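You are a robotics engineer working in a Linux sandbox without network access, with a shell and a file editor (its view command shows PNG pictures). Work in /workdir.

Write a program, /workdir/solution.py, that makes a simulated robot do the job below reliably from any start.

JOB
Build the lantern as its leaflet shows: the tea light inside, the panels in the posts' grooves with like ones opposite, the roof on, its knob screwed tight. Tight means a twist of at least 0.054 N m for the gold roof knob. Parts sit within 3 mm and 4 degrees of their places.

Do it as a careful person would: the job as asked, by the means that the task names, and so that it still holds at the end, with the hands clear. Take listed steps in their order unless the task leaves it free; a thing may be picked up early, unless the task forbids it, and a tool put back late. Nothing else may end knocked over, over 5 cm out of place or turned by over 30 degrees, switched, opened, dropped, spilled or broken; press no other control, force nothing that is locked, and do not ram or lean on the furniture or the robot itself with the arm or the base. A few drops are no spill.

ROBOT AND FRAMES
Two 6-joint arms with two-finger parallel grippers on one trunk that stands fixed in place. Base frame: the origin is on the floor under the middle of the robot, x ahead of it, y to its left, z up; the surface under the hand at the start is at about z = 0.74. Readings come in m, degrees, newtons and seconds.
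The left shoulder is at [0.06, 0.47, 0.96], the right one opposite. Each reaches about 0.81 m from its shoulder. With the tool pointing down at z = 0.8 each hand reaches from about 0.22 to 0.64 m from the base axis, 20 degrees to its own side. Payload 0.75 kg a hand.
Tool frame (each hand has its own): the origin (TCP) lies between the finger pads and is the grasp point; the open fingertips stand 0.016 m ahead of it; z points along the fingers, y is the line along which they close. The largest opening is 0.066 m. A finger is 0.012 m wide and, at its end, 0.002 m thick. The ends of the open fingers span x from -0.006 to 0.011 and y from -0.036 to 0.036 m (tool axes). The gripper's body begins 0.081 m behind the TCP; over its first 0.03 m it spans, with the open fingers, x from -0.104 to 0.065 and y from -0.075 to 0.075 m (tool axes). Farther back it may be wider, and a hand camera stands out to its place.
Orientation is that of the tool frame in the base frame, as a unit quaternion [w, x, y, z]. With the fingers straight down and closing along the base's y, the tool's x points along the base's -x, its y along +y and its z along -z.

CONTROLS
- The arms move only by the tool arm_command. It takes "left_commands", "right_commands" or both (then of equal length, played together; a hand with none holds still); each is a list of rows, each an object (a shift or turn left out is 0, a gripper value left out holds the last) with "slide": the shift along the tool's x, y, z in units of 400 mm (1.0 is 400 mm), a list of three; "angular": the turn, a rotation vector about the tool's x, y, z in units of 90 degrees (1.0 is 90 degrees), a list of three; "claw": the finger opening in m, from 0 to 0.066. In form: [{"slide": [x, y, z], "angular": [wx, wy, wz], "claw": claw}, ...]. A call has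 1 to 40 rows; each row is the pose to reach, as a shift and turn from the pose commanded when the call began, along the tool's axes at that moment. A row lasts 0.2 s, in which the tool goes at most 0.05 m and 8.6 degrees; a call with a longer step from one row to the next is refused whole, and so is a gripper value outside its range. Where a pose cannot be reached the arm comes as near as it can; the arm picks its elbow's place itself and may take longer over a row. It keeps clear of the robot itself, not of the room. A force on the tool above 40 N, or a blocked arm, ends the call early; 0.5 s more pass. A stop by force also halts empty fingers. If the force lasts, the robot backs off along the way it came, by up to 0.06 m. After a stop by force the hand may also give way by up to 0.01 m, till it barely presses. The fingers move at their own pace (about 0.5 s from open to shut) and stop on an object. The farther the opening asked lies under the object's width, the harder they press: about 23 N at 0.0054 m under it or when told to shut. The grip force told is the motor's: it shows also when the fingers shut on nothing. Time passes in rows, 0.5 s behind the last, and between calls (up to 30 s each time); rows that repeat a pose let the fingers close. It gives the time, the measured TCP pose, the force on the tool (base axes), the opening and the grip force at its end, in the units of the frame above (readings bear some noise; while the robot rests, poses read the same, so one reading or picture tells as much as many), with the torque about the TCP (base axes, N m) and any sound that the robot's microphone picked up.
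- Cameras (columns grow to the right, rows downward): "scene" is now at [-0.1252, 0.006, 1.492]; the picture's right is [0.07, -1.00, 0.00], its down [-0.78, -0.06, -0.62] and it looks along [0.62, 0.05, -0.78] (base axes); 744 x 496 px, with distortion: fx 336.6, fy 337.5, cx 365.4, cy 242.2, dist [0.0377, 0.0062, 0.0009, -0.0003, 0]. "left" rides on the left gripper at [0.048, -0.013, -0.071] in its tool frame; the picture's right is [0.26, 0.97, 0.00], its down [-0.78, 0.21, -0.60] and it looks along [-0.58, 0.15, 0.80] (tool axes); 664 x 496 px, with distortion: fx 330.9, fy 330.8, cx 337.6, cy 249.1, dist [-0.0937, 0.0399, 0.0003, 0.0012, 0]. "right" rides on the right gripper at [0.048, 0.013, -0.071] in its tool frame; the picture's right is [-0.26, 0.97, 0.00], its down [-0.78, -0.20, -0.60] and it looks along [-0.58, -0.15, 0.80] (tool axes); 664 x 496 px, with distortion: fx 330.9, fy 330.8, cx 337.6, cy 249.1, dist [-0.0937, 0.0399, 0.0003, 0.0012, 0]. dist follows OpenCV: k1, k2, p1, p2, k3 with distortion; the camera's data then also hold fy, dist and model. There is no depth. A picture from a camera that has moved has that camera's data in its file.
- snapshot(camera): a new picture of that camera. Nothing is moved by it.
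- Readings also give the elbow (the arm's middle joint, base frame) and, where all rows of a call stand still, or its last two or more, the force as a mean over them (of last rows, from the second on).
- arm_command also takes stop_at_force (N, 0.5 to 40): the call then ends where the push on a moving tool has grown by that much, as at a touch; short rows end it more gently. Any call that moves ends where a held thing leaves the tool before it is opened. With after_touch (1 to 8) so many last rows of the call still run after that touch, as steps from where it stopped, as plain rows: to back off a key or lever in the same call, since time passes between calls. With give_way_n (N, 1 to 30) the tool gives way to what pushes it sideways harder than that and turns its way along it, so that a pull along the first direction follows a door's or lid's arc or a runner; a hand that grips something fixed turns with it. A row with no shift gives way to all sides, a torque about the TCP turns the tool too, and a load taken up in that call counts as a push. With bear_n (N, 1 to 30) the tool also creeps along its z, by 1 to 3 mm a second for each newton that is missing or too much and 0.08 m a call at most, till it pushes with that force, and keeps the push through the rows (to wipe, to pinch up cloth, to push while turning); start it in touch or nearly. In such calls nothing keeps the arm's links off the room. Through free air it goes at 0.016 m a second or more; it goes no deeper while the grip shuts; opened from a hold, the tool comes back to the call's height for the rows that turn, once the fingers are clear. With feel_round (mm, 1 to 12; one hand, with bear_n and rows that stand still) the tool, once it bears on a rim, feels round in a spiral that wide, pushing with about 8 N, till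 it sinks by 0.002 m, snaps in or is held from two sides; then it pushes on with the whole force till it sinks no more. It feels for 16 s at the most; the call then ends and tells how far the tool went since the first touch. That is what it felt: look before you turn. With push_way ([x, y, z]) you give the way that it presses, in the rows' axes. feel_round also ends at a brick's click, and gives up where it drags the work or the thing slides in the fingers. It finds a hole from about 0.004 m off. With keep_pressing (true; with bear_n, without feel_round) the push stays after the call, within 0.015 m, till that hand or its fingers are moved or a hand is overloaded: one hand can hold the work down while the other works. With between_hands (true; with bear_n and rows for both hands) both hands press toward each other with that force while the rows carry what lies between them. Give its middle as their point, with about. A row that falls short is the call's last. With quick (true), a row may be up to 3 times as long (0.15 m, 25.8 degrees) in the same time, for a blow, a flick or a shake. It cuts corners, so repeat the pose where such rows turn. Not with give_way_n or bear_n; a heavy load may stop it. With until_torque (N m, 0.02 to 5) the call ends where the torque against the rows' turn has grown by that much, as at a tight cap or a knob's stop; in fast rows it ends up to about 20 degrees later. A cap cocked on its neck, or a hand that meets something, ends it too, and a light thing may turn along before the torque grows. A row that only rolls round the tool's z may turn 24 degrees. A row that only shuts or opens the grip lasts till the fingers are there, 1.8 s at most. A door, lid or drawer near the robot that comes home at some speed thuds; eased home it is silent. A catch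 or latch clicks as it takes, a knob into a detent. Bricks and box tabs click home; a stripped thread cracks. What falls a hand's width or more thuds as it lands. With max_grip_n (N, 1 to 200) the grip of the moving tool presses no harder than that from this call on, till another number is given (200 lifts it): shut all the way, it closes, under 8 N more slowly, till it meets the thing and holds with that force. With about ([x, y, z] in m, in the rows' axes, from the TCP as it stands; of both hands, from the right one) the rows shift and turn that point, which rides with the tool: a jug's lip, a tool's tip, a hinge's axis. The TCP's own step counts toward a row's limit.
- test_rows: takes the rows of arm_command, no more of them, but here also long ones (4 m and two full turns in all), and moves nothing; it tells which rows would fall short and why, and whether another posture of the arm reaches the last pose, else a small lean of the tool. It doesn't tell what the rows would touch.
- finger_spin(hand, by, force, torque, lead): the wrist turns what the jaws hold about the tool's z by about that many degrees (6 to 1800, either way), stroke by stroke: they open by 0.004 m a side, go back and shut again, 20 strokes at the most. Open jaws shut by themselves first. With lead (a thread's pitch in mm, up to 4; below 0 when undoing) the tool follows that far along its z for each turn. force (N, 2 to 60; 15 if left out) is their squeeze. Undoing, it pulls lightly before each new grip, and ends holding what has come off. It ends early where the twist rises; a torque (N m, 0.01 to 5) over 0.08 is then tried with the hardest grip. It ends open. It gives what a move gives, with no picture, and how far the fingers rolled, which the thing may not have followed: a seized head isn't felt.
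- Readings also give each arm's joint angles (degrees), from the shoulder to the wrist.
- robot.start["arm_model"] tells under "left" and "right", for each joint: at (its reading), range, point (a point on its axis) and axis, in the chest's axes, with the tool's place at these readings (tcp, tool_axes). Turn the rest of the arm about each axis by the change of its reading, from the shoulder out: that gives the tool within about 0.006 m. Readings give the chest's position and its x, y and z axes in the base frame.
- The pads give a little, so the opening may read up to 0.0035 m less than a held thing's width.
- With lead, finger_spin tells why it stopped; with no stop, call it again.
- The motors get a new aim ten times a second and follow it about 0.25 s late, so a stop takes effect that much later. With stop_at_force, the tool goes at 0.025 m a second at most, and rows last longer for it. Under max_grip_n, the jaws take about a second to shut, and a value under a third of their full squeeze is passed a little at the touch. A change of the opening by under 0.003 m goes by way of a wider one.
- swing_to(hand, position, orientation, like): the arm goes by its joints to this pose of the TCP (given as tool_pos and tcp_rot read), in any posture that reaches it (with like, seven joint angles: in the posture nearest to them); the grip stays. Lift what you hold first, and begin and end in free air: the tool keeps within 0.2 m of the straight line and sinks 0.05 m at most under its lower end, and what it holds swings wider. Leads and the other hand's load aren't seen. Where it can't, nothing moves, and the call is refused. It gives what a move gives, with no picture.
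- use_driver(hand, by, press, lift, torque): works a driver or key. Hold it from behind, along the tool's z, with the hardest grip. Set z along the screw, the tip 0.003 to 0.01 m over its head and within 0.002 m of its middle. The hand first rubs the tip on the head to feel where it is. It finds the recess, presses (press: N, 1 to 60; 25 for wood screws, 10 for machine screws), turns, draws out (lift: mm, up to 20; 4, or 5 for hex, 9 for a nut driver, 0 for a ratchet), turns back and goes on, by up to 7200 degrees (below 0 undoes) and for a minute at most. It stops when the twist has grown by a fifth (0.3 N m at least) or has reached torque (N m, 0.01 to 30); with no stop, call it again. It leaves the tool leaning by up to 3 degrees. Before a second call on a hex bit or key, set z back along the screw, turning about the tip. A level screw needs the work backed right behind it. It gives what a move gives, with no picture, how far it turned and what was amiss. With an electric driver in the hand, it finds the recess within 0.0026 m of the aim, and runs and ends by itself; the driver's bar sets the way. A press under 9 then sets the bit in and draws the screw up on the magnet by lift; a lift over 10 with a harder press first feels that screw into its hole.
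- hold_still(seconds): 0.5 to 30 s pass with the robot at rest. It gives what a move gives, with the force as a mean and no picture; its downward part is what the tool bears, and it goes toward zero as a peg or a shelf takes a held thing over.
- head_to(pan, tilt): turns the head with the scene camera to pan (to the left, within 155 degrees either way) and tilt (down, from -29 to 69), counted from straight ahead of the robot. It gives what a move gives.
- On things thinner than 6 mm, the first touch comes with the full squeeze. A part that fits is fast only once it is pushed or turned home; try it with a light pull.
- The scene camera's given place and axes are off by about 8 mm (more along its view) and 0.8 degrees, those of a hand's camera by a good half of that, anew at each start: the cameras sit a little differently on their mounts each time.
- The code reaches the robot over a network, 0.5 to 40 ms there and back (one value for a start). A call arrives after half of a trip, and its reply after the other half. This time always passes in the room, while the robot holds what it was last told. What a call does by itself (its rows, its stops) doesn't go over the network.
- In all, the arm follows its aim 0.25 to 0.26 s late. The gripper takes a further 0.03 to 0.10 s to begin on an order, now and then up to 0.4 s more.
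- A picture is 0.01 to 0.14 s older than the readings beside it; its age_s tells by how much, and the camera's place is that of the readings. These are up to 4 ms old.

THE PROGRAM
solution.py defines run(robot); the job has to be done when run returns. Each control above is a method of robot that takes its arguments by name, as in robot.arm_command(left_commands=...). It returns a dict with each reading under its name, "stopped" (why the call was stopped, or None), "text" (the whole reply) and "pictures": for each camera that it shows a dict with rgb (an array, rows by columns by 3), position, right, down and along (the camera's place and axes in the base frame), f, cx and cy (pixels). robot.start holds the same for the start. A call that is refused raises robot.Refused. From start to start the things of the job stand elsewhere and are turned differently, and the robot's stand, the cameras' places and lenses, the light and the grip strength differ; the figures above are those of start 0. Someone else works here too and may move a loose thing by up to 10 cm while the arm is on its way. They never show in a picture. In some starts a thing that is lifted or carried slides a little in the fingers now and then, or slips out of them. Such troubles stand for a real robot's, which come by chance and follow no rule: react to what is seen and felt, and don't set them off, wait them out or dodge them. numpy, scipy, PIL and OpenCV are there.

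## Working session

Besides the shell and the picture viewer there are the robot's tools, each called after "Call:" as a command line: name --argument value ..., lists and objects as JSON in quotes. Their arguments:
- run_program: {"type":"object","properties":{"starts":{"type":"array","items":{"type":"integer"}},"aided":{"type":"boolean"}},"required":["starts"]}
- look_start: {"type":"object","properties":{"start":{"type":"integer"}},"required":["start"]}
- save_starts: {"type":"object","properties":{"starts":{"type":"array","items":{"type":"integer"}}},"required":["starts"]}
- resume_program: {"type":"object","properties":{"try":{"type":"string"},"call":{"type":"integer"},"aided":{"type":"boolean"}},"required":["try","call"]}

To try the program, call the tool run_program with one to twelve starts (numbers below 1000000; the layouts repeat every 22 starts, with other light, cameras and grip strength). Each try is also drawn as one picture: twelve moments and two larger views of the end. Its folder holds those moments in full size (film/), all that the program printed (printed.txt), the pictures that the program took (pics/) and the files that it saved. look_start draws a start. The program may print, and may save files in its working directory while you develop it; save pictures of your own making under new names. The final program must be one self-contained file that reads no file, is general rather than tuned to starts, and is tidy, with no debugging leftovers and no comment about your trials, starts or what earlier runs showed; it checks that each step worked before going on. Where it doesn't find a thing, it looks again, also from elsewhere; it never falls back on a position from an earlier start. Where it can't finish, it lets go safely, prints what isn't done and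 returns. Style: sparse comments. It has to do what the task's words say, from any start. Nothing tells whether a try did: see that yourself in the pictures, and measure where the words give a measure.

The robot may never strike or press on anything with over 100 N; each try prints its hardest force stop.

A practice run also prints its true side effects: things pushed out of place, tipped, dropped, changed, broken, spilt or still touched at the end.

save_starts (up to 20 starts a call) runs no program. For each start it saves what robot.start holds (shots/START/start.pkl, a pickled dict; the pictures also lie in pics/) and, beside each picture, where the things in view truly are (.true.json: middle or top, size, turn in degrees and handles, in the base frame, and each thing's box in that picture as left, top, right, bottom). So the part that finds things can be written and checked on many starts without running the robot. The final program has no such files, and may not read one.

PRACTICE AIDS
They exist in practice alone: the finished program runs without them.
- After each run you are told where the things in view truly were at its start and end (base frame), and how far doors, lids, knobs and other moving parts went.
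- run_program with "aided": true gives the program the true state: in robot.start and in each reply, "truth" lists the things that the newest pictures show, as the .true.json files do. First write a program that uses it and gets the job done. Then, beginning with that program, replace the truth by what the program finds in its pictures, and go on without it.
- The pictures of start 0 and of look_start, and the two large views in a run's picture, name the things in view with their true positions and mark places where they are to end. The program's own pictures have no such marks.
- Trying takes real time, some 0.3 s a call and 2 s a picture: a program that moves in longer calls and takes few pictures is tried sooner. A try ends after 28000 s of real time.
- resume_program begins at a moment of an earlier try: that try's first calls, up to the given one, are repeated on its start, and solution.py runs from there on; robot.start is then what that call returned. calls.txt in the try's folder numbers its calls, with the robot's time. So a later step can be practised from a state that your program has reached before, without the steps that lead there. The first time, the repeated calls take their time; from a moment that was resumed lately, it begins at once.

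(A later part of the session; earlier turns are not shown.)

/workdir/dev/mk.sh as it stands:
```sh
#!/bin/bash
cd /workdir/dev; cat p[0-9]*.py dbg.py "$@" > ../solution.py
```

```bash
cd /workdir/dev; cat p3_plan.py p4_rig.py
```

```text
# ---------------------------------------------------------------- planning

PAD = np.array([0.0025, 0.0, 0.011])


def hand_balls():
    """Balls that fill the gripper: centre, radius and the side to which each moves as the fingers open."""
    balls, z = [], 14.5
    while z > -62:
        s = (16 - z) / 68
        r = 1.5 + 12 * min(s, 1)
        low, high = -5 - 23 * s + r, 10.5 + 19.5 * s - r
        balls += [(x, side * r, z, r, side) for side in (-1, 1) for x in np.linspace(low, high, math.ceil((high - low) / r / 1.5) + 1)]
        z -= 1.3 * r
    for xs, ys, zs, r in (((-17, 0, 17), np.linspace(-63, 63, 7), (-88,), 20), ((49,), (-13, 0, 13), (-82,), 18),
                          ((-92, -62), (-6, 6), (-116,), 25), ((0,), (0,), (-125, -160, -200), 36)):
        balls += [(*centre, r, 0) for centre in itertools.product(xs, ys, zs)]
    balls = np.array(balls)
    return balls[:, :3] / 1e3, balls[:, 3] / 1e3, np.outer(balls[:, 4], (0, 0.5, 0))


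BALLS, BALL_RADII, BALL_TRAVEL = hand_balls()


def grips(spots, yaws, leans, pad=PAD):
    """Tool poses in a part's frame that put the finger pads on one of these spots."""
    axes = [hand_axes(yaw, lean) for yaw in yaws for lean in leans]
    return np.array([pose(spot - R @ pad, R) for spot in np.array(spots) / 1e3 for R in axes])


class Part:
    """A piece of the kit: where it is, how it may be gripped, by what turn it repeats and what patch of colour it makes."""

    def __init__(self, name, shape, width, grips, symmetry, patch, T=None):
        self.name, self.shape, self.width, self.grips, self.symmetry, self.patch = name, shape, width, grips, symmetry, patch
        self.T, self.play = T, None
        self.opening = min(width + 0.016, 0.062)
        self.outline = shape.points[::max(1, len(shape.points) // 120)]
        self.done = False

    def turns(self, T):
        return [T @ upright((0, 0, 0), yaw) for yaw in range(0, 360, self.symmetry)]


QUARTERS, AROUND = range(0, 360, 90), range(0, 360, 15)
SCREWING_GRIPS = grips([(0, 0, 15)], AROUND, (0,), PAD * UP)


def kit():
    leans, wide = range(-15, 50, 5), range(-20, 51, 10)
    return (Part("tea light", LIGHT, 0.0378, grips([(0, 0, 14), (0, 0, 16.5)], AROUND, wide), 30, ("white", 0.014, 0.02)),
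            [Part("post", POST, 0.016, grips([(0, 0, 88)], QUARTERS, leans), 360, ("wood", 0.008, 0.008), pose(seat))
             for seat in RACK_SEATS],
            [Part("panel", PANELS["white"], 0.003, grips([(0, y, z) for y in (-10, 0, 10) for z in (78, 84)], (90, 270), leans),
                  180, None, pose(seat)) for seat in STAND_SEATS],
            Part("roof", ROOF, 0.0298, grips([(0, 0, 42), (0, 0, 45)], QUARTERS, range(-45, 50, 5)), 90, ("green", 0.014, 0.06)),
            Part("knob", KNOB, 0.0248, grips([(0, 0, 15)], AROUND, wide), 30, ("gold", 0.017, 0.013)))


def clearance(arm, q, opening, obstacles, load=None):
    """For each set of joint readings, how far the arm and the points it carries stay from the obstacles."""
    q = np.atleast_2d(q)
    T, stand = arm.tool(q), arm.stand()
    elbow, wrist = (moved(stand, p)[:, None] for p in arm.chain(q + arm.slack(q, arm.cal))[:2])
    local = np.vstack([BALLS + BALL_TRAVEL * opening] + ([] if load is None else [load]))
    points = np.concatenate([local @ np.swapaxes(T[:, :3, :3], 1, 2) + T[:, None, :3, 3],
                             elbow + (wrist - elbow) * np.linspace(0, 0.85, 7)[:, None]], 1)
    radii = np.r_[BALL_RADII, np.zeros(len(local) - len(BALLS)), [0.04] * 7]
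    least = np.full(points.shape[:2], 0.05)
    for shape, at in obstacles:
        near = np.linalg.norm(points - moved(at, shape.middle), axis=2) - radii < shape.radius + 0.05
        if near.any():
            least[near] = np.minimum(least[near], shape.distance(at, points[near]) - np.broadcast_to(radii, near.shape)[near])
    return least.min(1)


def bulk(arm):
    """An arm as obstacles for the other one."""
    stand = arm.stand()
    joints = moved(stand, [arm.shoulder, *arm.chain(arm.q)[:2]])
    links = [pose(a, Rotation.align_vectors([b - a], [UP])[0].as_matrix()) for a, b in zip(joints, joints[1:])]
    return [(HAND_BULK, arm.tool())] + [(LINK_BULK, T) for T in links]


def raised(T, heights):
    """The poses T (one or many), each lifted by each of the heights."""
    T = np.repeat(np.asarray(T)[..., None, :, :], len(heights), -3)
    T[..., 2, 3] += heights
    return T


def strain(q, room):
    """How poorly a posture suits fine work: a stretched arm or a straight wrist follows its aim roughly."""
    stretch = 1 / np.sin(np.radians(np.maximum(q[..., 2] - 11, 4)) / 2)
    return np.maximum(stretch, 1.4) + (np.maximum(50 - q[..., 4], 0) / 30) ** 2 + np.maximum(8 - room, 0) / 8


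def cheapest(costs, extra, patience=400):
    """The index with the least sum of a known cost and a further one that is dear to work out."""
    best, least = None, np.inf
    for flat in np.argsort(costs, axis=None)[:patience]:
        index = np.unravel_index(flat, costs.shape)
        if costs[index] >= least - 0.05:
            break
        total = costs[index] + extra(*index)
        if total < least:
            best, least = index, total
    return best, least


def tightness(room, wanted=0.008):
    return np.inf if room < 0.0012 else 3 * max(1 - room / wanted, 0) ** 2


def plan_move(arm, part, goals, obstacles, rise, options=None, care=1.0):
    """The cost, grip and goal with which this arm best takes the part up and lowers it from rise above a goal."""
    options = part.grips if options is None else options
    pick, pick_room = arm.solve(raised(part.T @ options, (0, 0.012, 0.03, 0.05)))
    put, put_room = arm.solve(raised(np.array(goals)[None] @ options[:, None], np.linspace(0, rise, 4)))
    lean = np.degrees(np.arcsin((np.array(goals)[None] @ options[:, None])[..., 2, 0]))
    off_centre = np.linalg.norm(moved(np.eye(4), options[:, :3, :3] @ PAD + options[:, :3, 3])[:, :2], axis=1)
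    costs = care * strain(put, put_room).mean(-1) + (0.3 * strain(pick, pick_room)[:, 0] + 15 * off_centre)[:, None] \
        + (np.abs(lean + 12) / 35) ** 2
    costs[(put_room.min(-1) < 0) | (pick_room[:, :3].min(-1) < 0)[:, None]] = np.inf
    pick_costs = {}

    def collisions(i, k):
        if i not in pick_costs:
            pick_costs[i] = tightness(min(clearance(arm, pick[i], part.opening, obstacles).min(),
                                          clearance(arm, pick[i, 1:], part.opening, [(part.shape, part.T)]).min() + 0.004))
        if pick_costs[i] == np.inf:
            return np.inf
        return pick_costs[i] + tightness(clearance(arm, put[i, k], part.width + 0.01, obstacles).min(), 0.005)

    index, cost = cheapest(costs, collisions, 3000)
    return (cost, None, None) if index is None else (cost, options[index[0]], goals[index[1]])


def between(arm, a, b, step=0.015):
    """Joint readings from a (left out) to b, no farther apart than the step."""
    ends = arm.chain(np.array([a, b]))[2]
    length = max(np.linalg.norm(ends[0, :3, 3] - ends[1, :3, 3]), np.abs(b - a).max() * 0.0035)
    n = max(1, math.ceil(length / step))
    return a + np.outer(np.arange(1, n + 1) / n, b - a)


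def plan_path(arm, goal, opening, obstacles, load=None):
    """Joint readings that lead up from where the arm is, across and down to the goal, clear of the obstacles."""
    heights = np.arange(17) * 0.0125
    up, down = (arm.solve(raised(arm.tool(q), heights))[0] for q in (arm.q, goal))
    for column, q in ((up, arm.q), (down, goal)):
        column[:, 5] = np.clip(q[5] + wrap(column[:, 5] - q[5]), *LIMITS[5])
        column[:, 4] = np.maximum(column[:, 4], 8)
    up_room, down_room = (clearance(arm, column, opening, obstacles, load) for column in (up, down))

    def usable(room):
        return [k for k in (0, 2, 4, 7, 10, 13, 16) if room[:k + 1].min() > min(room[0], 0.004) - 0.003]

    best = (-np.inf, None)
    for i, k, hump in sorted(itertools.product(usable(up_room), usable(down_room), (0, 8, 18, 30)),
                             key=lambda c: c[0] + c[1] + 0.8 * c[2]):
        ends = min(up_room[i], down_room[k])
        if ends <= best[0]:
            continue
        across = between(arm, up[i], down[k])
        across[:, 1] -= hump * np.sin(np.pi * np.arange(1, len(across) + 1) / len(across)) ** 0.6
        room = min(ends, clearance(arm, across, opening, obstacles, load).min())
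        if room > best[0]:
            best = room, np.vstack([up[1:i + 1][::-2][::-1], across[::-2][::-1], down[:k][::2][::-1]])
        if room > 0.018:
            break
    if best[0] < 0.004:
        raise Trouble("no free way for the arm")
    return best[1]


def plan_view(arm, point, distances, obstacles, screens, side=None):
    """Joint readings from which the hand's camera sees this point, if wanted along a given compass direction."""
    mount = arm.mount()
    sight = mount[:3, :3] @ unit(np.array([0, -0.25, 1]))
    axes = np.array([hand_axes(yaw, lean) for yaw in range(0, 360, 20) for lean in range(-40, 41, 10)])
    T = np.tile(np.eye(4), (len(distances), len(axes), 1, 1))
    T[..., :3, :3] = axes
    eyes = point - np.array(distances)[:, None, None] * (axes @ sight)
    T[..., :3, 3] = eyes - axes @ mount[:3, 3]
    q, room = arm.solve(T)
    way = axes @ sight
    wanted = -UP if side is None else unit(np.r_[about(2, side)[:2, 0], -1.6])
    costs = 6 * (1 - way @ wanted) + 0.15 * strain(q, room) + np.abs(q - arm.q).max(-1) / 250 + 0.3 * np.arange(len(distances))[:, None]
    costs[room < 2] = np.inf
    probes = point + box((0.024, 0.024, 0.012))

    def hindrance(i, k):
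        hidden = np.zeros(len(probes), bool)
        for shape, at in screens:
            hidden |= shape.hides(at, probes, eyes[i, k])
        return 4 * hidden.mean() + tightness(clearance(arm, q[i, k], arm.width, obstacles)[0] - 0.015, 0.02)

    index, _ = cheapest(costs, hindrance)
    if index is None:
        raise Trouble("no place to look from")
    return q[index]


# ---------------------------------------------------------------- moving and looking

class Rig:
    """The robot, moved and read in the board's frame."""

    def __init__(self, robot):
        self.robot = robot
        self.left, self.right = self.arms = [Arm(name, robot.start) for name in ("left", "right")]
        self.reply = robot.start

    def take(self, reply):
        self.reply = reply
        for arm in self.arms:
            arm.read(reply)

    def command(self, aims, claw=None, **options):
        """Plays each arm's motor aims together; False if the call was cut short."""
        self.take(self.robot.arm_command(**{arm.name + "_commands": arm.rows(part, claw) for arm, part in aims.items()}, **options))
        reply = self.reply
        if reply["stopped"] or "as far as the arm can" in reply["text"]:
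            note("cut short", reply["stopped"], [l for l in reply["text"].split("\n") if not l.startswith(("left_", "right_", "chest", "head"))])
            for arm in aims:
                self.anchor(arm)
            self.reply = reply
            return False
        for arm, part in aims.items():
            arm.aim = part[-1]
        return True

    def anchor(self, arm):
        """Makes the arm's aim known again, where it stands."""
        arm.aim, arm.way = arm.q - arm.sag(arm.q), np.zeros(6)
        T = arm.chain(arm.aim)[2]
        x, y, z, w = Rotation.from_matrix(T[:3, :3]).as_quat().tolist()
        try:
            self.take(self.robot.swing_to(hand=arm.name, position=T[:3, 3].tolist(), orientation=[w, x, y, z],
                                          like=np.insert(arm.aim, 2, 0).tolist()))
        except self.robot.Refused:
            note("anchor refused")
            arm.aim = arm.q.copy()

    def follow(self, arm, path, claw=None, free=True, **options):
        start, aims = arm.q, arm.spaced(arm.aims_for(np.asarray(path)))
        for first in range(0, len(aims), 40):
            if not self.command({arm: aims[first:first + 40]}, claw, **options):
                return False
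        if free:
            arm.adapt(start)
        return True

    def glide(self, arm, T, step=0.012, **options):
        """Moves the tool straight to T."""
        start = arm.tool()
        d = gap(start, T)
        n = max(1, math.ceil(max(np.linalg.norm(d[3:]), 0.15 * np.linalg.norm(d[:3])) / step))
        path, room = arm.solve(np.array([nudged(start, d * k / n) for k in range(1, n + 1)]))
        if room[-1] < -4 or np.abs(path[-1] - arm.q).max() > 120:
            raise Trouble("a pose is out of reach")
        return self.follow(arm, path, **options)

    def grip(self, arm, width, **options):
        self.command({arm: [arm.aim]}, width, **options)

    def look(self, arm):
        """A picture from the hand, placed by the board's grid where that shows."""
        reply = self.robot.snapshot(camera=arm.name)
        pic = Picture(reply["pictures"][arm.name], arm.camera())
        guess = pic.T
        found = len(arm.sights) > 2 and locate_by_grid(pic, True) or locate_by_grid(pic, False)
        if found:
            pic.T = found[0]
            if len(arm.sights) > 1 or settle_cell(pic):
                arm.learn(pic.T, found[1])
            else:
                found = None
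        note("look", arm.name, "miss", gap(guess, pic.T) * ([57.3] * 3 + [1e3] * 3) if found else None)
        pic.placed, pic.T = bool(found), arm.camera()
        keep(pic, arm, reply)
        return pic
```

```bash
cd /workdir/dev; cat p5_find.py dbg.py e11.py
```

```text
# ---------------------------------------------------------------- finding things

def locate_board(pic):
    """The board's pose in the robot's frame; the scene picture is then placed in the board's frame."""
    value = pic.blue().astype(np.float32) - (likeness(pic.hue, HUES["wood"]) > 0.3)
    cell, best = 0.006, (0, None)
    grid = np.stack(np.meshgrid(np.arange(-0.45, 0.45, cell), np.arange(-0.85, 0.85, cell), 0, indexing="ij"), -1)[:, :, 0]
    for yaw in range(-45, 46, 3):
        points = moved(upright([0.5, 0, TABLE_HEIGHT + BOARD[2]], yaw), grid)
        uv = pic.project(points)
        cover = cv2.blur(sample(value, uv) * pic.inside(uv), tuple(int(n) for n in BOARD[1::-1] / cell))
        if cover.max() > best[0]:
            best = cover.max(), upright(points[np.unravel_index(cover.argmax(), cover.shape)], yaw)
    if best[0] < 0.15:
        raise Trouble("the board is not in view")
    fit = Fit(PLATE_TOP, best[1], play((0.8, 0.8, 2), (10, 10, 6)), [pic])
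    note("board", best[0], fit.support, fit.seen, fit.T[:3, 3], yaw_of(fit.T), tilt_of(fit.T))
    if fit.support < 0.3:
        raise Trouble("the board's edges are not clear")
    pic.T = inv(fit.T) @ pic.told
    eye, way = pic.told[:3, 3], fit.T[:3, 3] - pic.told[:3, 3]
    return upright(eye + way * (best[1][2, 3] - eye[2]) / way[2], yaw_of(fit.T))


def silhouettes(pic, things):
    mask = np.zeros(pic.rgb.shape[:2], np.uint8)
    for shape, T in things:
        for solid in shape.solids:
            points = moved(T, solid)
            if ((points - pic.T[:3, 3]) @ pic.T[:3, 2]).min() > 0.02:
                cv2.fillConvexPoly(mask, cv2.convexHull(pic.project(points).round().astype(np.int32)), 1)
    return cv2.dilate(mask, np.ones((3, 3), np.uint8)) > 0


def level_at(xy):
    return np.where((np.abs(xy) < BOARD[:2] / 2).all(-1), 0, -BOARD[2])


def likely_places(part, pics, things, count=4):
    """Places where the pictures agree on a patch of the part's colour and size."""
    colour, height, radius = part.patch
    xy = np.stack(np.meshgrid(np.arange(-0.28, 0.3, 0.003), np.arange(-0.48, 0.5, 0.003), indexing="ij"), -1)
    points = np.dstack([xy, level_at(xy) + height])
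    total, weight = np.zeros(xy.shape[:2]), np.full(xy.shape[:2], 0.7)
    for pic in pics:
        free = ~pic.robot & ~silhouettes(pic, things)
        like = likeness(pic.hue, HUES[colour]) * free
        if colour == "white":
            like *= np.clip(pic.soft.min(2) / 45 - 1.5, 0, 1)
        sums = cv2.integral(np.dstack([like, free]).astype(np.float32), sdepth=cv2.CV_64F)
        depth = (points - pic.T[:3, 3]) @ pic.T[:3, 2]
        uv, r = pic.project(points) + 0.5, pic.K[0, 0] * radius / np.maximum(depth, 0.05)

        def within(scale):
            low, high = (np.clip(uv + s * scale * r[..., None], 0, free.shape[::-1]).round().astype(int) for s in (-1, 1))
            return sums[high[..., 1], high[..., 0]] - sums[low[..., 1], high[..., 0]] \
                - sums[high[..., 1], low[..., 0]] + sums[low[..., 1], low[..., 0]]

        core, rim = within(0.65), within(1.6) - within(1.15)
        share = np.minimum(core[..., 1] / (1.3 * r) ** 2, 1) * np.minimum(rim[..., 1] / (1.5 * r) ** 2, 1) * (depth > 0.05)
        total += share * (core[..., 0] / (core[..., 1] + 1) - rim[..., 0] / (rim[..., 1] + 1))
        weight += share
    score, places = total / weight, []
    while len(places) < count and score.max() > 0.12:
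        places.append(xy[np.unravel_index(score.argmax(), score.shape)])
        note("   place", part.name, places[-1] * 1e3, score.max())
        score[np.linalg.norm(xy - places[-1], axis=2) < 1.5 * radius] = 0
    return places


def resting_poses(part, xy):
    """Ways in which a loose part may stand at this place, each with the spread to allow for."""
    _, height, radius = part.patch
    over = np.abs(xy) - BOARD[:2] / 2
    square = part.symmetry == 90
    slack = 2 + 80 * radius
    for yaw in (0, 30, 60) if square else (0,):
        yield upright(np.r_[xy, level_at(xy)], yaw), play((0, 0, 10 * square), (slack, slack, 0))
        if abs(over.max()) < radius:
            tip = spin(np.cross(UP, unit(np.r_[np.sign(xy) * (over > -radius), 0])) * math.atan2(BOARD[2], 1.3 * radius))
            R = tip @ about(2, yaw)
            yield pose(np.r_[xy, height - 0.004] - R[:, 2] * height, R), play((5, 5, 10 * square), (slack, slack, 2), UP * height)


def best_pictures(shape, T, pics, things, count=3):
    def worth(pic):
        edges = Edges(shape, T, pic, things)
        return (edges.weight * (sample(pic.robot.view(np.uint8), edges.uv[None])[0] == 0)).sum() if len(edges.uv) else 0

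    return sorted(pics, key=worth, reverse=True)[:count]


def merit(fit):
    return fit.support * min(1.0, fit.seen / 30) ** 0.5


def search(part, pics, things):
    """The best fit of a loose part to the pictures, wherever it lies, or None."""
    best, most = None, 0.4
    for xy in likely_places(part, pics, things):
        poses = list(resting_poses(part, xy))
        views = best_pictures(part.shape, poses[0][0], pics, things)
        for T, spread in poses:
            fit = Fit(part.shape, T, spread, views, things)
            worth = merit(fit) * (1 if tilt_of(T) < 0.1 else 0.9)
            note("     fit", show(fit.T), fit.support, fit.seen)
            if worth > most:
                best, most = fit, worth
        if most > 0.6:
            break
    return best


import os, pickle
np.set_printoptions(precision=2, suppress=True, linewidth=220)
_out = open('out.txt', 'w') if 'runs' in os.getcwd() else None
_n = [0]; _truth = {}
U6 = np.array([57.3] * 3 + [1e3] * 3)
def show(T): return np.r_[T[:3, 3] * 1e3, yaw_of(T), tilt_of(T)]
def note(*a):
    print(*[round(float(x), 3) if isinstance(x, (float, np.floating)) else x for x in a], file=_out, flush=True)
def keep(pic, arm, reply):
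    if _out is None: return
    _n[0] += 1
    d = {k: v for k, v in vars(pic).items() if k in ('K', 'dist', 'T', 'told', 'placed')}
    d['png'] = cv2.imencode('.png', pic.rgb)[1]; d['truth'] = reply.get('truth'); d['name'] = 'scene'
    if arm: d.update(name=arm.name, q=arm.q, cal=arm.cal, mount=arm.mount(), tool=arm.tool(), width=arm.width)
    pic.number = _n[0]; pic.truth = d['truth']
    note('  pic', _n[0])
    with open('pic%03d.pkl' % _n[0], 'wb') as f: pickle.dump(d, f)
    if d['truth'] and arm and _B: tell(d['truth'])
_B = []
def tell(truth):
    b = _B[0]; base = [t for t in truth if t['name'] == 'lantern base']
    if base: _truth['base'] = base[0]
    if 'base' not in _truth: return
    B = upright(np.array(_truth['base']['centre']) - [0, 0, 0.009], _truth['base']['yaw'] + 90); s = ''
    for t in truth:
        p = moved(inv(B), t['centre']) * 1e3
        if np.abs(p[:2]).max() < 70 and any(n in t['name'] for n in ('light', 'post', 'panel', 'roof')):
            line = '%s(%.0f %.0f z%.0f y%.0f t%.0f) ' % (t['name'].split()[-1], p[0], p[1], (t['foot_top_z'][0] - 0.752) * 1e3, t['yaw'] - _truth['base']['yaw'] - 90, t['tilt'])
            if line not in _truth.setdefault('seen', set()): s += line; _truth['seen'].add(line)
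    if s: note('    TRUE', s)
class Counted:
    def __init__(s, robot, n=0): s.r, s.n, s.start, s.Refused = robot, n, robot.start, robot.Refused
    def __getattr__(s, k):
        def call(**a):
            s.n += 1; return getattr(s.r, k)(**a)
        return call
def shapes(): return [POST, LIGHT, ROOF, KNOB, *PANELS.values()]
def save(b, tag):
    d = {k: v for k, v in vars(b).items() if k not in ('robot', 'pictures', 'reply')}
    class P(pickle.Pickler):
        def persistent_id(s, o): return shapes().index(o) if isinstance(o, Shape) else None
        def reducer_override(s, o): return (globals_new, (type(o).__name__,), vars(o)) if isinstance(o, (Arm, Part)) and 0 else NotImplemented
    flat = dict(d); arms = [vars(a) for a in b.arms]; parts = [vars(p) for p in b.parts]
    for k in ('left', 'right', 'arms', 'arm', 'light', 'posts', 'panels', 'roof', 'knob', 'parts'): flat.pop(k, None)
    flat['held'] = b.parts.index(b.held) if b.held else None
    with open('state_%s.pkl' % tag, 'wb') as f: P(f).dump((flat, arms, parts, b.robot.n, dict(_truth), b.robot.start['arm_model'] if 'arm_model' in b.robot.start else None))
    note('=== state', tag, 'call', b.robot.n, 't', b.reply['time_s'])
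def restore(robot, path):
    class U(pickle.Unpickler):
        def persistent_load(s, i): return shapes()[i]
    flat, arms, parts, n, tr, _ = U(open(path, 'rb')).load()
    b = Builder.__new__(Builder); vars(b).update(flat); b.robot = Counted(robot, n); b.reply = robot.start; b.pictures = []
    b.left, b.right = b.arms = [Arm.__new__(Arm) for _ in arms]
    for a, v in zip(b.arms, arms): vars(a).update(v)
    b.light, b.posts, b.panels, b.roof, b.knob = kit(); b.parts = [b.light, *b.posts, *b.panels, b.roof, b.knob]
    for p, v in zip(b.parts, parts): vars(p).update({k: x for k, x in v.items() if k not in ('grips',)})
    b.held = None if b.held is None else b.parts[b.held]; b.arm = b.right
    _truth.update(tr); _B.append(b); return b


def run(robot):
    b = Builder(Counted(robot)); _B.append(b); b.survey(); save(b, 'survey')
    b.move_in(); save(b, 'in')
    b.put_light(); save(b, 'light')
    for k, p in enumerate(b.posts): b.put_post(p); save(b, 'post%d' % k)
    for k, p in enumerate(b.panels): b.put_panel(p); save(b, 'panel%d' % k)
    b.put_roof(); save(b, 'roof')
    b.move_back()
```

```bash
cd /workdir/dev; cat p6_build.py
```

```text
# ---------------------------------------------------------------- the job

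WORK_PLACE = np.array([0.39, -0.25])
LIGHT_SEAT, POST_SEAT, PANEL_SEAT, POST_TOP, ROOF_SEAT, KNOB_SEAT = 0.0115, 0.005, 0.018, 0.118, 0.110, 0.0505
STANDING_POST, STANDING_PANEL = play((1, 1, 2), (0.6, 0.6, 0)), play((0.5, 2, 1), (0.7, 2.5, 0))


class Builder(Rig):
    def __init__(self, robot):
        super().__init__(robot)
        self.light, self.posts, self.panels, self.roof, self.knob = kit()
        self.parts = [self.light, *self.posts, *self.panels, self.roof, self.knob]
        self.base = pose(NEST)
        self.board = self.home = None
        self.held = self.hold = None
        self.pictures = []

    def things(self, *without):
        """Shapes and poses of all that stands on the board."""
        return [(holder, np.eye(4)) for holder in HOLDERS] + [(BASE, self.base)] * (BASE not in without) + \
            [(part.shape, part.T) for part in self.parts if part.T is not None and part not in without and part is not self.held]

    def obstacles(self, arm, *without):
        other = self.left if arm is self.right else self.right
        return self.things(*without) + bulk(other) + [(PLATE, np.eye(4)), (TABLE, np.eye(4)), (ROBOT_STAND, arm.stand()),
                                                      (SURROUNDINGS, inv(self.board) @ self.home)]

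    def travel(self, arm, q, claw=None):
        load = None if self.held is None else moved(self.hold, self.held.outline)
        path = plan_path(arm, q, max(arm.width, claw or 0), self.obstacles(arm), load)
        if not self.follow(arm, path, claw):
            raise Trouble("the arm was stopped on its way")

    def park(self, arm):
        q = arm.solve(arm.stand() @ pose([0.29, -0.56 * arm.sign, 1.03], hand_axes(0)))[0]
        if np.abs(q - arm.q).max() > 5:
            self.travel(arm, q)

    def view(self, arm, point, distances=(0.27, 0.32), side=None):
        self.travel(arm, plan_view(arm, np.asarray(point), distances, self.obstacles(arm), self.things(), side), 0.066)
        return self.look(arm)

    def overview(self):
        """A scene picture in the board's frame, and the board's pose in the robot's."""
        reply = self.robot.snapshot(camera="scene")
        pic = Picture(reply["pictures"]["scene"])
        T = locate_board(pic)
        keep(pic, None, reply)
        return pic, T

    # ---- finding the kit

    def survey(self):
        self.board = self.home = locate_board(Picture(self.robot.start["pictures"]["scene"]))
        for arm in self.arms:
            arm.told_stand = inv(self.board)
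        for arm in sorted(self.arms, key=lambda a: -abs(a.tool()[1, 3])):
            self.park(arm)
        pic, self.board = self.overview()
        self.home, self.pictures = self.board, [pic]
        for arm, views in ((self.left, (((0.04, 0.03), -30), ((0.0, 0.06), -110), ((0.12, 0.24), 100), ((-0.08, 0.25), 170))),
                           (self.right, (((0.04, -0.03), 30), ((0.0, -0.06), 110), ((0.12, -0.22), -100), ((-0.08, -0.22), 170),
                                         ((-0.09, -0.2), -20)))):
            arm.told_stand = inv(self.board)
            self.pictures += [self.view(arm, (x, y, 0), side=side) for (x, y), side in views]
            self.park(arm)
        for post in self.posts:
            self.identify(post, [(POST, upright(post.T[:3, 3], yaw)) for yaw in QUARTERS], STANDING_POST)
        for panel in self.panels:
            self.identify(panel, [(shape, panel.T) for shape in PANELS.values()], STANDING_PANEL)
        for part in (self.roof, self.light, self.knob):
            self.settle(part, search(part, self.pictures, self.things(part)))

    def identify(self, part, kinds, spread):
        """Tells which of these shapes and poses the part in a holder has."""
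        things = self.things(part)
        views = best_pictures(part.shape, part.T, self.pictures, things, 4)
        fits = [Fit(shape, T, spread, views, things) for shape, T in kinds]
        best = max(fits, key=lambda fit: fit.score - 0.55 * fit.seen)
        part.shape = kinds[fits.index(best)][0]
        self.settle(part, best if best.support > 0.4 else None)

    def settle(self, part, fit):
        part.T, part.play = (fit.T, fit.given) if fit else (None, None)
        note("found", part.name, fit and show(fit.T), fit and fit.support)

    def find(self, part):
        """Looks for a part that is not where it was, first from above and then from the hands."""
        last, part.T = part.T, None
        raise Trouble("cannot find the " + part.name)

    # ---- sliding the board

    def slide_board(self, target):
        """Squeezes the board's ends between both hands and slides it to this pose in the robot's frame."""
        for _ in range(4):
            M = inv(self.board) @ target
            if np.linalg.norm(M[:2, 3]) < 0.025 and abs(yaw_of(M)) < 5:
                return
            goals = self.plan_squeeze(M)
            for arm, T in goals.items():
                self.travel(arm, arm.solve(shifted(T, 0.04 * UP))[0], 0)
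                self.look(arm)
                self.glide(arm, T, 0.008)
            self.push_board(goals, M)
            for arm in self.arms:
                self.glide(arm, shifted(arm.tool(), [0, -0.012 * arm.sign, 0.003]))
                self.glide(arm, shifted(arm.tool(), [0, -0.02 * arm.sign, 0.13]), 0.025)
            board = self.overview()[1]
            for arm in self.arms:
                arm.rebase(inv(self.board) @ board)
            self.board = board
        raise Trouble("the board does not slide")

    def plan_squeeze(self, M):
        def hand(arm, x, roll):
            R = hand_axes(0, 0, arm.sign * roll)
            return pose([x, -arm.sign * (BOARD[1] / 2 + 0.009), -0.006] - R @ [0.003, 0, 0.016], R)

        def cost(arm, T):
            column = arm.solve(raised(T, (0, 0.02, 0.04, 0.08)))[0]
            q, room = arm.solve(np.array([T, M @ T]))
            free = clearance(arm, column, 0, self.things() + [(SURROUNDINGS, inv(self.board) @ self.home)]).min()
            after = clearance(arm, q[1], 0, [(SURROUNDINGS, inv(self.board) @ self.home)])[0]
            return np.inf if room.min() < 0 else tightness(min(free, after + 0.01), 0.015) + 0.2 * strain(q, room).mean()

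        options = []
        for x in np.arange(-0.13, 0.135, 0.01):
            picks = [min(((cost(arm, hand(arm, x, roll)) + abs(roll - 30) / 30, roll) for roll in (24, 30, 40))) for arm in self.arms]
            options.append((picks[0][0] + picks[1][0] + 10 * abs(x), x, picks[0][1], picks[1][1]))
        total, x, *rolls = min(options)
        note("squeeze at", total, x, rolls)
        if total == np.inf:
            raise Trouble("no room to take hold of the board")
        return {arm: hand(arm, x, roll) for arm, roll in zip(self.arms, rolls)}

    def push_board(self, goals, M):
        way = gap(np.eye(4), M)
        steps = math.ceil(max(np.linalg.norm(way[3:]), 0.4 * abs(way[2])) / 0.025)
        stages = [(0.013, 0), (0.026, 0)] + [(0.026, k / steps) for k in range(1, steps + 1)] + [(0.005, 1)]
        last, lift = dict(goals), dict.fromkeys(goals, 0.0)
        for squeeze, share in stages:
            aims = {}
            for arm, T in goals.items():
                lift[arm] = np.clip(lift[arm] + 0.6 * (T[2, 3] - arm.tool()[2, 3]), -0.006, 0.008)
                goal = twist(way * share) @ shifted(T, [0, arm.sign * squeeze, lift[arm]])
                path = arm.solve(np.array([nudged(last[arm], gap(last[arm], goal) * k / 4) for k in range(5)]))[0]
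                aims[arm], last[arm] = arm.aims_for(path[1:], path[0]), goal
            ok = self.command(aims)
            note("  push", *[x for arm in goals for x in (gap(last[arm], arm.tool())[3:] * 1e3, lift[arm] * 1e3, arm.force.round())])
            if not ok:
                return

    # ---- taking and placing

    def pick(self, arm, part, goals, rise, options=None, care=1.0):
        """Takes the part in a grip that suits one of the goals, and returns that goal."""
        for _ in range(5):
            cost, grip, goal = plan_move(arm, part, goals, self.obstacles(arm, part), rise, options, care)
            if grip is None:
                raise OutOfReach("the " + part.name + " is out of reach")
            note("plan", part.name, cost, show(part.T), "->", show(goal), "lean", tilt_of(grip) - 180, moved(grip, PAD) * 1e3)
            planned = part.T
            self.travel(arm, arm.solve(shifted(planned @ grip, 0.04 * UP))[0], part.opening)
            fit = Fit(part.shape, planned, part.play, [self.look(arm)], self.things(part))
            note("close fit", show(fit.T), fit.support, fit.seen)
            if merit(fit) < 0.45:
                self.find(part)
                continue
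            part.T = fit.T
            if np.linalg.norm(gap(planned, fit.T) * ([0.06] * 3 + [1] * 3)) < 0.006:
                break
        else:
            raise Trouble("the " + part.name + " does not stay in place")
        T = part.T @ grip
        self.glide(arm, shifted(T, 0.008 * UP))
        self.glide(arm, T, 0.004)
        note("at grip", gap(T, arm.tool()) * U6)
        if np.linalg.norm(gap(T, arm.tool())[3:]) > 0.002:
            self.glide(arm, T, 0.004)
            note("at grip", gap(T, arm.tool()) * U6)
        self.grip(arm, 0)
        note("width", arm.width * 1e3, gap(T, arm.tool()) * U6)
        if not part.width - 0.004 < arm.width < part.width + 0.003:
            self.let_go(arm, part.opening)
            raise Trouble("the " + part.name + " was not gripped")
        off = moved(inv(arm.tool()), T[:3, 3])
        self.held, self.hold = part, pose(off * [1, 0, 1]) @ inv(grip)
        return goal

    def let_go(self, arm, opening):
        if self.held:
            self.held.T, self.held = arm.tool() @ self.hold, None
        self.grip(arm, opening)
        self.glide(arm, shifted(arm.tool(), 0.045 * UP))

    def carry(self, arm, T, step=0.005, **options):
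        done = self.glide(arm, T @ inv(self.hold), step, **options)
        note("  carry", T[2, 3] * 1e3, gap(T, arm.tool() @ self.hold) * U6, arm.force.round(), round(arm.width * 1e3, 1))
        return done

    def track(self, arm):
        """Looks how the held part sits in the fingers."""
        pic, part = self.look(arm), self.held
        R, p = self.hold[:3, :3], self.hold[:3, 3]
        to_part = np.block([[R.T, np.zeros((3, 3))], [-R.T @ np.cross(np.eye(3), p), R.T]])
        best = None
        for wide in (1, 4):
            spread = to_part @ play((1.2, 2.5 * wide, 1.2), (1.5 * wide, 0.6, 1.5 * wide), PAD)
            fit = Fit(part.shape, arm.tool() @ self.hold, spread, [pic], self.things())
            note("held fit", gap(self.hold, inv(arm.tool()) @ fit.T) * U6, fit.support, fit.seen)
            best = fit if best is None or fit.support > best.support + 0.05 else best
            if best.support > 0.62:
                break
        if merit(best) < 0.35:
            raise Trouble("the " + part.name + " is not seen in the fingers")
        self.hold = inv(arm.tool()) @ best.T
        return pic

    def insert(self, arm, goal, mouth, anchor, depth=0.002):
        """Lowers the held part into an opening whose mouth lies this far above the goal.

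        The anchor tells from a picture where the thing with the opening is; the goal is given in its frame."""
        self.travel(arm, arm.solve(shifted(anchor(None) @ goal, (mouth + 0.014) * UP) @ inv(self.hold))[0])
        for attempt in range(9):
            if attempt < 3 or attempt % 2 == 0:
                pic = self.track(arm)
                T = anchor(pic) @ goal
            self.carry(arm, shifted(T, (mouth + 0.004) * UP))
            self.carry(arm, shifted(T, max(mouth - 0.008, -depth) * UP), 0.003, free=False)
            if (arm.tool() @ self.hold)[2, 3] < T[2, 3] + mouth - 0.003:
                break
            self.carry(arm, shifted(T, (mouth + 0.012) * UP), free=False)
        else:
            raise Trouble("the " + self.held.name + " does not go in")
        for push in (depth, depth + 0.003, depth + 0.008):
            if (arm.tool() @ self.hold)[2, 3] > T[2, 3] + 0.001:
                self.carry(arm, shifted(T, -push * UP), 0.008, free=False)
        return T

    def base_in(self, pic):
        if pic is not None:
            fit = Fit(BASE, self.base, play((0, 0, 0.3), (0.4, 0.4, 0)), [pic],
                      self.things(BASE) + [(self.held.shape, self.arm.tool() @ self.hold)])
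            note("base fit", show(fit.T), fit.support, fit.seen)
            if merit(fit) > 0.45:
                self.base = fit.T
        return self.base

    def check(self, arm, part, T, spread, slack=0.002):
        """Looks whether the part that was let go stands at T."""
        fit = Fit(part.shape, T, spread, [self.look(arm)], self.things(part))
        off = np.linalg.norm(moved(fit.T, part.shape.middle) - moved(T, part.shape.middle))
        note("check", part.name, gap(T, fit.T) * U6, fit.support, fit.seen)
        part.done = merit(fit) > 0.4 and off < slack and tilt_of(fit.T) < 3
        part.T, part.play = fit.T, spread
        if not part.done:
            raise Trouble("the " + part.name + " is not in its place")

    def fit_part(self, part, goals, mouth, spread, slack=0.002):
        """Fetches a part and seats it at one of the goals, which are given in the base's frame."""
        arm = self.arm = self.right
        goal = inv(self.base) @ self.pick(arm, part, [self.base @ T for T in goals], mouth + 0.014)
        T = self.insert(arm, goal, mouth, self.base_in)
        self.let_go(arm, part.width + 0.012)
        self.check(arm, part, T, spread, slack)
        return goal

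    def put_light(self):
        self.fit_part(self.light, self.light.turns(pose(UP * LIGHT_SEAT)), BASE_TOP - LIGHT_SEAT, play((4, 4, 0), (1.5, 1.5, 2)))

    def put_post(self, post):
        goals = [upright(np.r_[0.042 * corner, POST_SEAT], 90 * k) for k, corner in enumerate(CORNERS)]
        self.fit_part(post, self.vacant(goals), BASE_TOP - POST_SEAT, play((1.5, 1.5, 2), (0.5, 0.5, 4)), 0.0028)

    def put_panel(self, panel):
        yaw = 0 if panel.shape is PANELS["white"] else 90
        goals = [upright((0, 0, 0), yaw + turn) @ pose((0.042, 0, PANEL_SEAT)) for turn in (0, 180)]
        self.fit_part(panel, [T for goal in self.vacant(goals) for T in panel.turns(goal)], POST_TOP - PANEL_SEAT,
                      play((1, 1.5, 1), (1, 1, 4)), 0.0028)

    def put_roof(self):
        self.fit_part(self.roof, self.roof.turns(pose(UP * ROOF_SEAT)), POST_TOP - ROOF_SEAT, play((2, 2, 2), (2, 2, 3)), 0.003)

    def vacant(self, goals):
        taken = np.array([part.T[:2, 3] for part in self.parts if part.done] + [(1, 1)])
        return [T for T in goals if np.linalg.norm(taken - (self.base @ T)[:2, 3], axis=1).min() > 0.01]

    def move_in(self):
        x, y = self.home[:2, 3]
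        self.slide_board(upright([max(WORK_PLACE[0], x - 0.13), max(WORK_PLACE[1], y - 0.33), self.home[2, 3]]))
        self.park(self.left)

    def move_back(self):
        self.slide_board(shifted(self.home, [-0.008, -0.01, 0]))
        for arm in self.arms:
            self.park(arm)
```

```bash
cd /workdir/dev; sed -i 's/across\[:, 1\] -= hump \* np.sin(np.pi \* np.arange(1, len(across) + 1) \/ len(across)) \*\* 0.6/across[:, 1] -= hump * np.abs(np.sin(np.pi * np.arange(1, len(across) + 1) \/ len(across))) ** 0.6/' p3_plan.py; grep -n "hump \*" p3_plan.py; ./mk.sh e11.py
```

```text
168:        across[:, 1] -= hump * np.abs(np.sin(np.pi * np.arange(1, len(across) + 1) / len(across))) ** 0.6
```

Call:
run_program --starts '[0]' --aided true

```text
start 0: the program crashed; ended at 164 s after 101 calls; force stops 0; side effects: none; picture: runs/018_start0/film.png
truly, at the start (base frame, m): battery tea light middle [0.46, -0.081, 0.771], turned 3.0 degrees; grooved corner post middle [0.41, -0.125, 0.809], turned 0.0 degrees; grooved corner post middle [0.41, -0.175, 0.809], turned 0.0 degrees; grooved corner post middle [0.41, -0.225, 0.809], turned 90.0 degrees; grooved corner post middle [0.41, -0.275, 0.809], turned -90.0 degrees; white snowflake panel middle [0.599, 0.17, 0.8], turned -90.0 degrees; red star panel middle [0.559, -0.25, 0.8], turned -90.0 degrees; white snowflake panel middle [0.599, -0.13, 0.8], turned -90.0 degrees; red star panel middle [0.559, 0.29, 0.8], turned -90.0 degrees; lantern roof middle [0.403, 0.241, 0.781], turned -149.0 degrees; gold roof knob middle [0.356, 0.063, 0.767], turned -175.0 degrees; blue project board middle [0.5, 0.02, 0.754], turned -90.0 degrees; lantern base middle [0.54, 0.02, 0.761],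 turned -90.0 degrees
truly, at the end (base frame, m): battery tea light middle [0.401, -0.335, 0.771], turned 8.0 degrees; grooved corner post middle [0.355, -0.389, 0.809], turned 5.0 degrees; grooved corner post middle [0.359, -0.439, 0.809], turned 6.0 degrees; grooved corner post middle [0.364, -0.489, 0.809], turned 95.0 degrees; grooved corner post middle [0.368, -0.539, 0.809], turned -85.0 degrees; white snowflake panel middle [0.515, -0.075, 0.8], turned -85.0 degrees; red star panel middle [0.512, -0.493, 0.8], turned -85.0 degrees; white snowflake panel middle [0.541, -0.37, 0.8], turned -85.0 degrees; red star panel middle [0.465, 0.038, 0.8], turned -85.0 degrees; lantern roof middle [0.327, -0.027, 0.781], turned -145.0 degrees; gold roof knob middle [0.286, -0.207, 0.767], turned -172.0 degrees; address label middle [0.626, 0.46, 0.815], turned -90.0 degrees; red mailer right inner wall middle [0.46, 0.522, 0.741], turned to 0.0 degrees (shut 90.0, open 0.0); lantern base middle [0.472, -0.233, 0.761], turned -85.0 degrees; blue project board middle [0.431, -0.237, 0.754], turned -85.0 degrees; red mailer right wall top middle [0.46, 0.554, 0.741], turned to 0.0 degrees (shut 90.0, open 0.0)
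truly, parts that move: red mailer right front ear turns from 90 (shut) to 0 (open) degrees: -0 at the start, -0 to -0 on the way, -0 at the end; red mailer right wall top turns from 90 (shut) to 0 (open) degrees: 0 at the start, 0 to 0 on the way, 0 at the end; red mailer right outer wall turns from 90 (shut) to 0 (open) degrees: -0 at the start, -0 to -0 on the way, -0 at the end; red mailer right inner wall turns from 90 (shut) to 0 (open) degrees: 0 at the start, 0 to 0 on the way, 0 at the end; red mailer front wall turns from 90 (shut) to 0 (open) degrees: 0 at the start, 0 to 0 on the way, 0 at the end
Traceback (most recent call last):
  File "solution.py", line 1439, in run
    b.move_in(); save(b, 'in')
    ~~~~~~~~~^^
  File "solution.py", line 1368, in move_in
    self.slide_board(upright([max(WORK_PLACE[0], x - 0.13), max(WORK_PLACE[1], y - 0.33), self.home[2, 3]]))
    ~~~~~~~~~~~~~~~~^^^^^^^^^^^^^^^^^^^^^^^^^^^^^^^^^^^^^^^^^^^^^^^^^^^^^^^^^^^^^^^^^^^^^^^^^^^^^^^^^^^^^^^^
  File "solution.py", line 1190, in slide_board
    raise Trouble("the board does not slide")
<run_path>.Trouble: the board does not slide
```

```bash
cd /workdir; sed -n '/=== state survey/,$p' runs/018_start0/out.txt | grep -v "^  pic"
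```

```text
=== state survey call 23 t 53.2
squeeze at 0.62 -0.0 [30, 30]
look left miss [-0.15  0.19  0.02  0.77 -1.07  0.42]
look right miss [ 0.03  0.05 -0.09  0.6   0.85  1.58]
  push [-0.09  5.26 -1.88] -0.07 [ 7.  3. -5.] [ 0.5  -5.04 -1.46] 0.258 [-6. -4.  3.]
  push [ 1.1  18.13 -3.1 ] 1.099 [ 3. 13. -4.] [  2.6  -17.89  -3.72] 0.976 [ -9. -15.   5.]
  push [ 6.92 29.25 -1.53] 2.301 [10. 19. -4.] [ 2.05 -6.68  0.59] 2.623 [ 8. -4. -5.]
  push [ 8.1  28.65 -1.2 ] 1.836 [10. 21. -3.] [ 2.51 -7.48  1.39] 0.697 [ 9. -5. -4.]
  push [ 9.23 30.95 -2.36] 1.456 [10. 21. -6.] [ 0.21 -5.31  0.23] -0.558 [ 6. -5.  1.]
  push [10.39 29.82 -3.47] 1.996 [ 8. 20. -0.] [ 0.3  -6.55 -0.73] -0.363 [ 6. -3. -4.]
  push [10.39 27.19 -4.1 ] 2.879 [ 8. 20. -2.] [ 0.08 -9.7   0.  ] 0.293 [ 6. -7. -5.]
  push [11.81 28.92 -4.9 ] 3.609 [ 7. 22. -1.] [ 0.37 -8.34  1.19] 0.115 [ 7. -9. -5.]
  push [13.3  30.14 -5.62] 4.384 [ 7. 24.  1.] [ 1.02 -7.3   2.57] -0.67 [ 5. -9.  1.]
  push [14.47 28.86 -4.87] 5.128 [-3. 18. -4.] [ 0.07 -9.01  2.63] -1.811 [ 5. -7. -4.]
  push [17.94 31.08 -7.53] 4.975 [-3. 27.  2.] [-1.91 -7.34 -0.06] -2.302 [ 0. -8. 12.]
  push [17.71 30.6  -9.32] 6.506 [-3. 27.  0.] [ 0.14 -8.15  1.22] -0.887 [-1. -7. -3.]
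  push [ 17.14  30.95 -11.15] 8.0 [-3. 27.  2.] [-0.42 -8.45  1.02] -1.088 [-2. -4. -1.]
  push [ 17.97  30.21 -11.99] 8.0 [-3. 29.  2.] [-1.26 -9.35  0.29] -1.05 [-3. -6.  3.]
  push [ 3.96  5.6  -4.23] 8.0 [ 6. -1. -4.] [-1.71 -1.74 -0.36] -0.595 [-4.  5.  2.]
board 0.536 0.644 417.327 [ 0.46 -0.24  0.76] 3.799 0.596
squeeze at 0.676 -0.0 [30, 30]
look left miss [-0.08  0.14 -0.08  0.28 -2.26  0.41]
look right miss [-0.02  0.1   0.04 -0.62 -2.1   0.52]
  push [ 1.47  4.77 -2.23] 1.738 [-7.  9.  4.] [-0.25 -5.37  0.92] 0.179 [ 9. -8. -4.]
  push [ 4.82 16.99 -7.33] 2.031 [-13.  22.   6.] [ -1.54 -17.78   2.94] -0.483 [ 10. -16.  -4.]
  push [ 13.17  18.51 -10.41] 5.209 [13.  7. -9.] [  1.81 -16.78   5.59] -1.956 [ 11. -16.  -3.]
  push [ 13.1   19.96 -13.2 ] 8.0 [ 12.  10. -10.] [  3.21 -15.94   7.08] -4.135 [ 11. -16.  -2.]
  push [ 15.41  21.1  -13.03] 8.0 [ 13.  11. -10.] [  3.74 -15.67   6.97] -5.904 [ 10. -16.  -2.]
  push [ 16.57  22.05 -13.03] 8.0 [ 14.  12. -10.] [  4.23 -15.73   6.85] -6.0 [ 10. -17.  -3.]
  push [ 2.71  0.83 -0.12] 8.0 [ 6. -5. -4.] [0.33 0.35 1.04] -6.0 [-4.  5.  3.]
board 0.531 0.644 420.49 [ 0.45 -0.24  0.76] 4.332 0.655
squeeze at 0.677 -0.0 [30, 30]
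look left miss [-0.01  0.1   0.01  0.49 -0.08  0.16]
look right miss [-0.    0.04  0.01  0.61 -0.27 -0.09]
  push [ 1.98  4.88 -2.97] 0.568 [-8. 10.  4.] [-0.33 -5.45  2.68] 0.643 [  8. -10.  -3.]
  push [ 4.33 16.96 -7.53] 2.01 [-13.  24.   8.] [ -1.73 -18.15   5.2 ] -1.353 [  9. -17.  -4.]
  push [ 14.08  18.64 -10.56] 5.322 [12.  9. -6.] [  2.57 -17.15   7.07] -3.658 [ 12. -18.  -4.]
  push [ 14.42  20.32 -13.24] 8.0 [ 12.  11. -11.] [  3.83 -16.36   7.82] -5.707 [ 10. -18.  -3.]
  push [ 17.01  22.21 -13.33] 8.0 [ 14.  11. -10.] [  4.05 -15.79   6.61] -6.0 [ 11. -19.  -3.]
  push [ 2.39  1.39 -0.23] 8.0 [ 6. -5. -5.] [1.15 3.03 0.88] -6.0 [-3.  6.  5.]
board 0.534 0.644 423.363 [ 0.44 -0.24  0.76] 4.544 0.549
squeeze at 0.679 -0.0 [30, 30]
look left miss [-0.02 -0.01 -0.07  0.07 -0.07  0.17]
look right miss [ 0.03  0.07 -0.06 -0.26  0.21 -0.17]
  push [ 0.82  4.46 -4.1 ] 1.533 [-7.  8.  4.] [-1.06 -5.16  0.48] 0.886 [ 8. -9. -5.]
  push [ 2.96 16.84 -8.26] 3.074 [-14.  25.  10.] [ -1.77 -17.8    2.11] 0.067 [  8. -17.  -6.]
  push [ 11.13  18.25 -11.19] 6.186 [ 10.   9. -10.] [ -0.52 -16.7    4.5 ] -1.239 [ 11. -16.  -4.]
  push [ 13.9   20.09 -13.  ] 8.0 [11. 11. -9.] [  2.81 -15.91   6.6 ] -3.193 [ 10. -18.  -3.]
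  push [ 15.82  21.98 -12.96] 8.0 [ 13.  13. -10.] [  3.92 -15.87   6.86] -5.236 [ 10. -17.  -3.]
  push [ 0.09  2.18 -2.5 ] 8.0 [ 6. -4. -4.] [1.9  3.01 0.79] -6.0 [-6.  7.  7.]
board 0.546 0.646 424.564 [ 0.43 -0.24  0.76] 4.873 0.689
```

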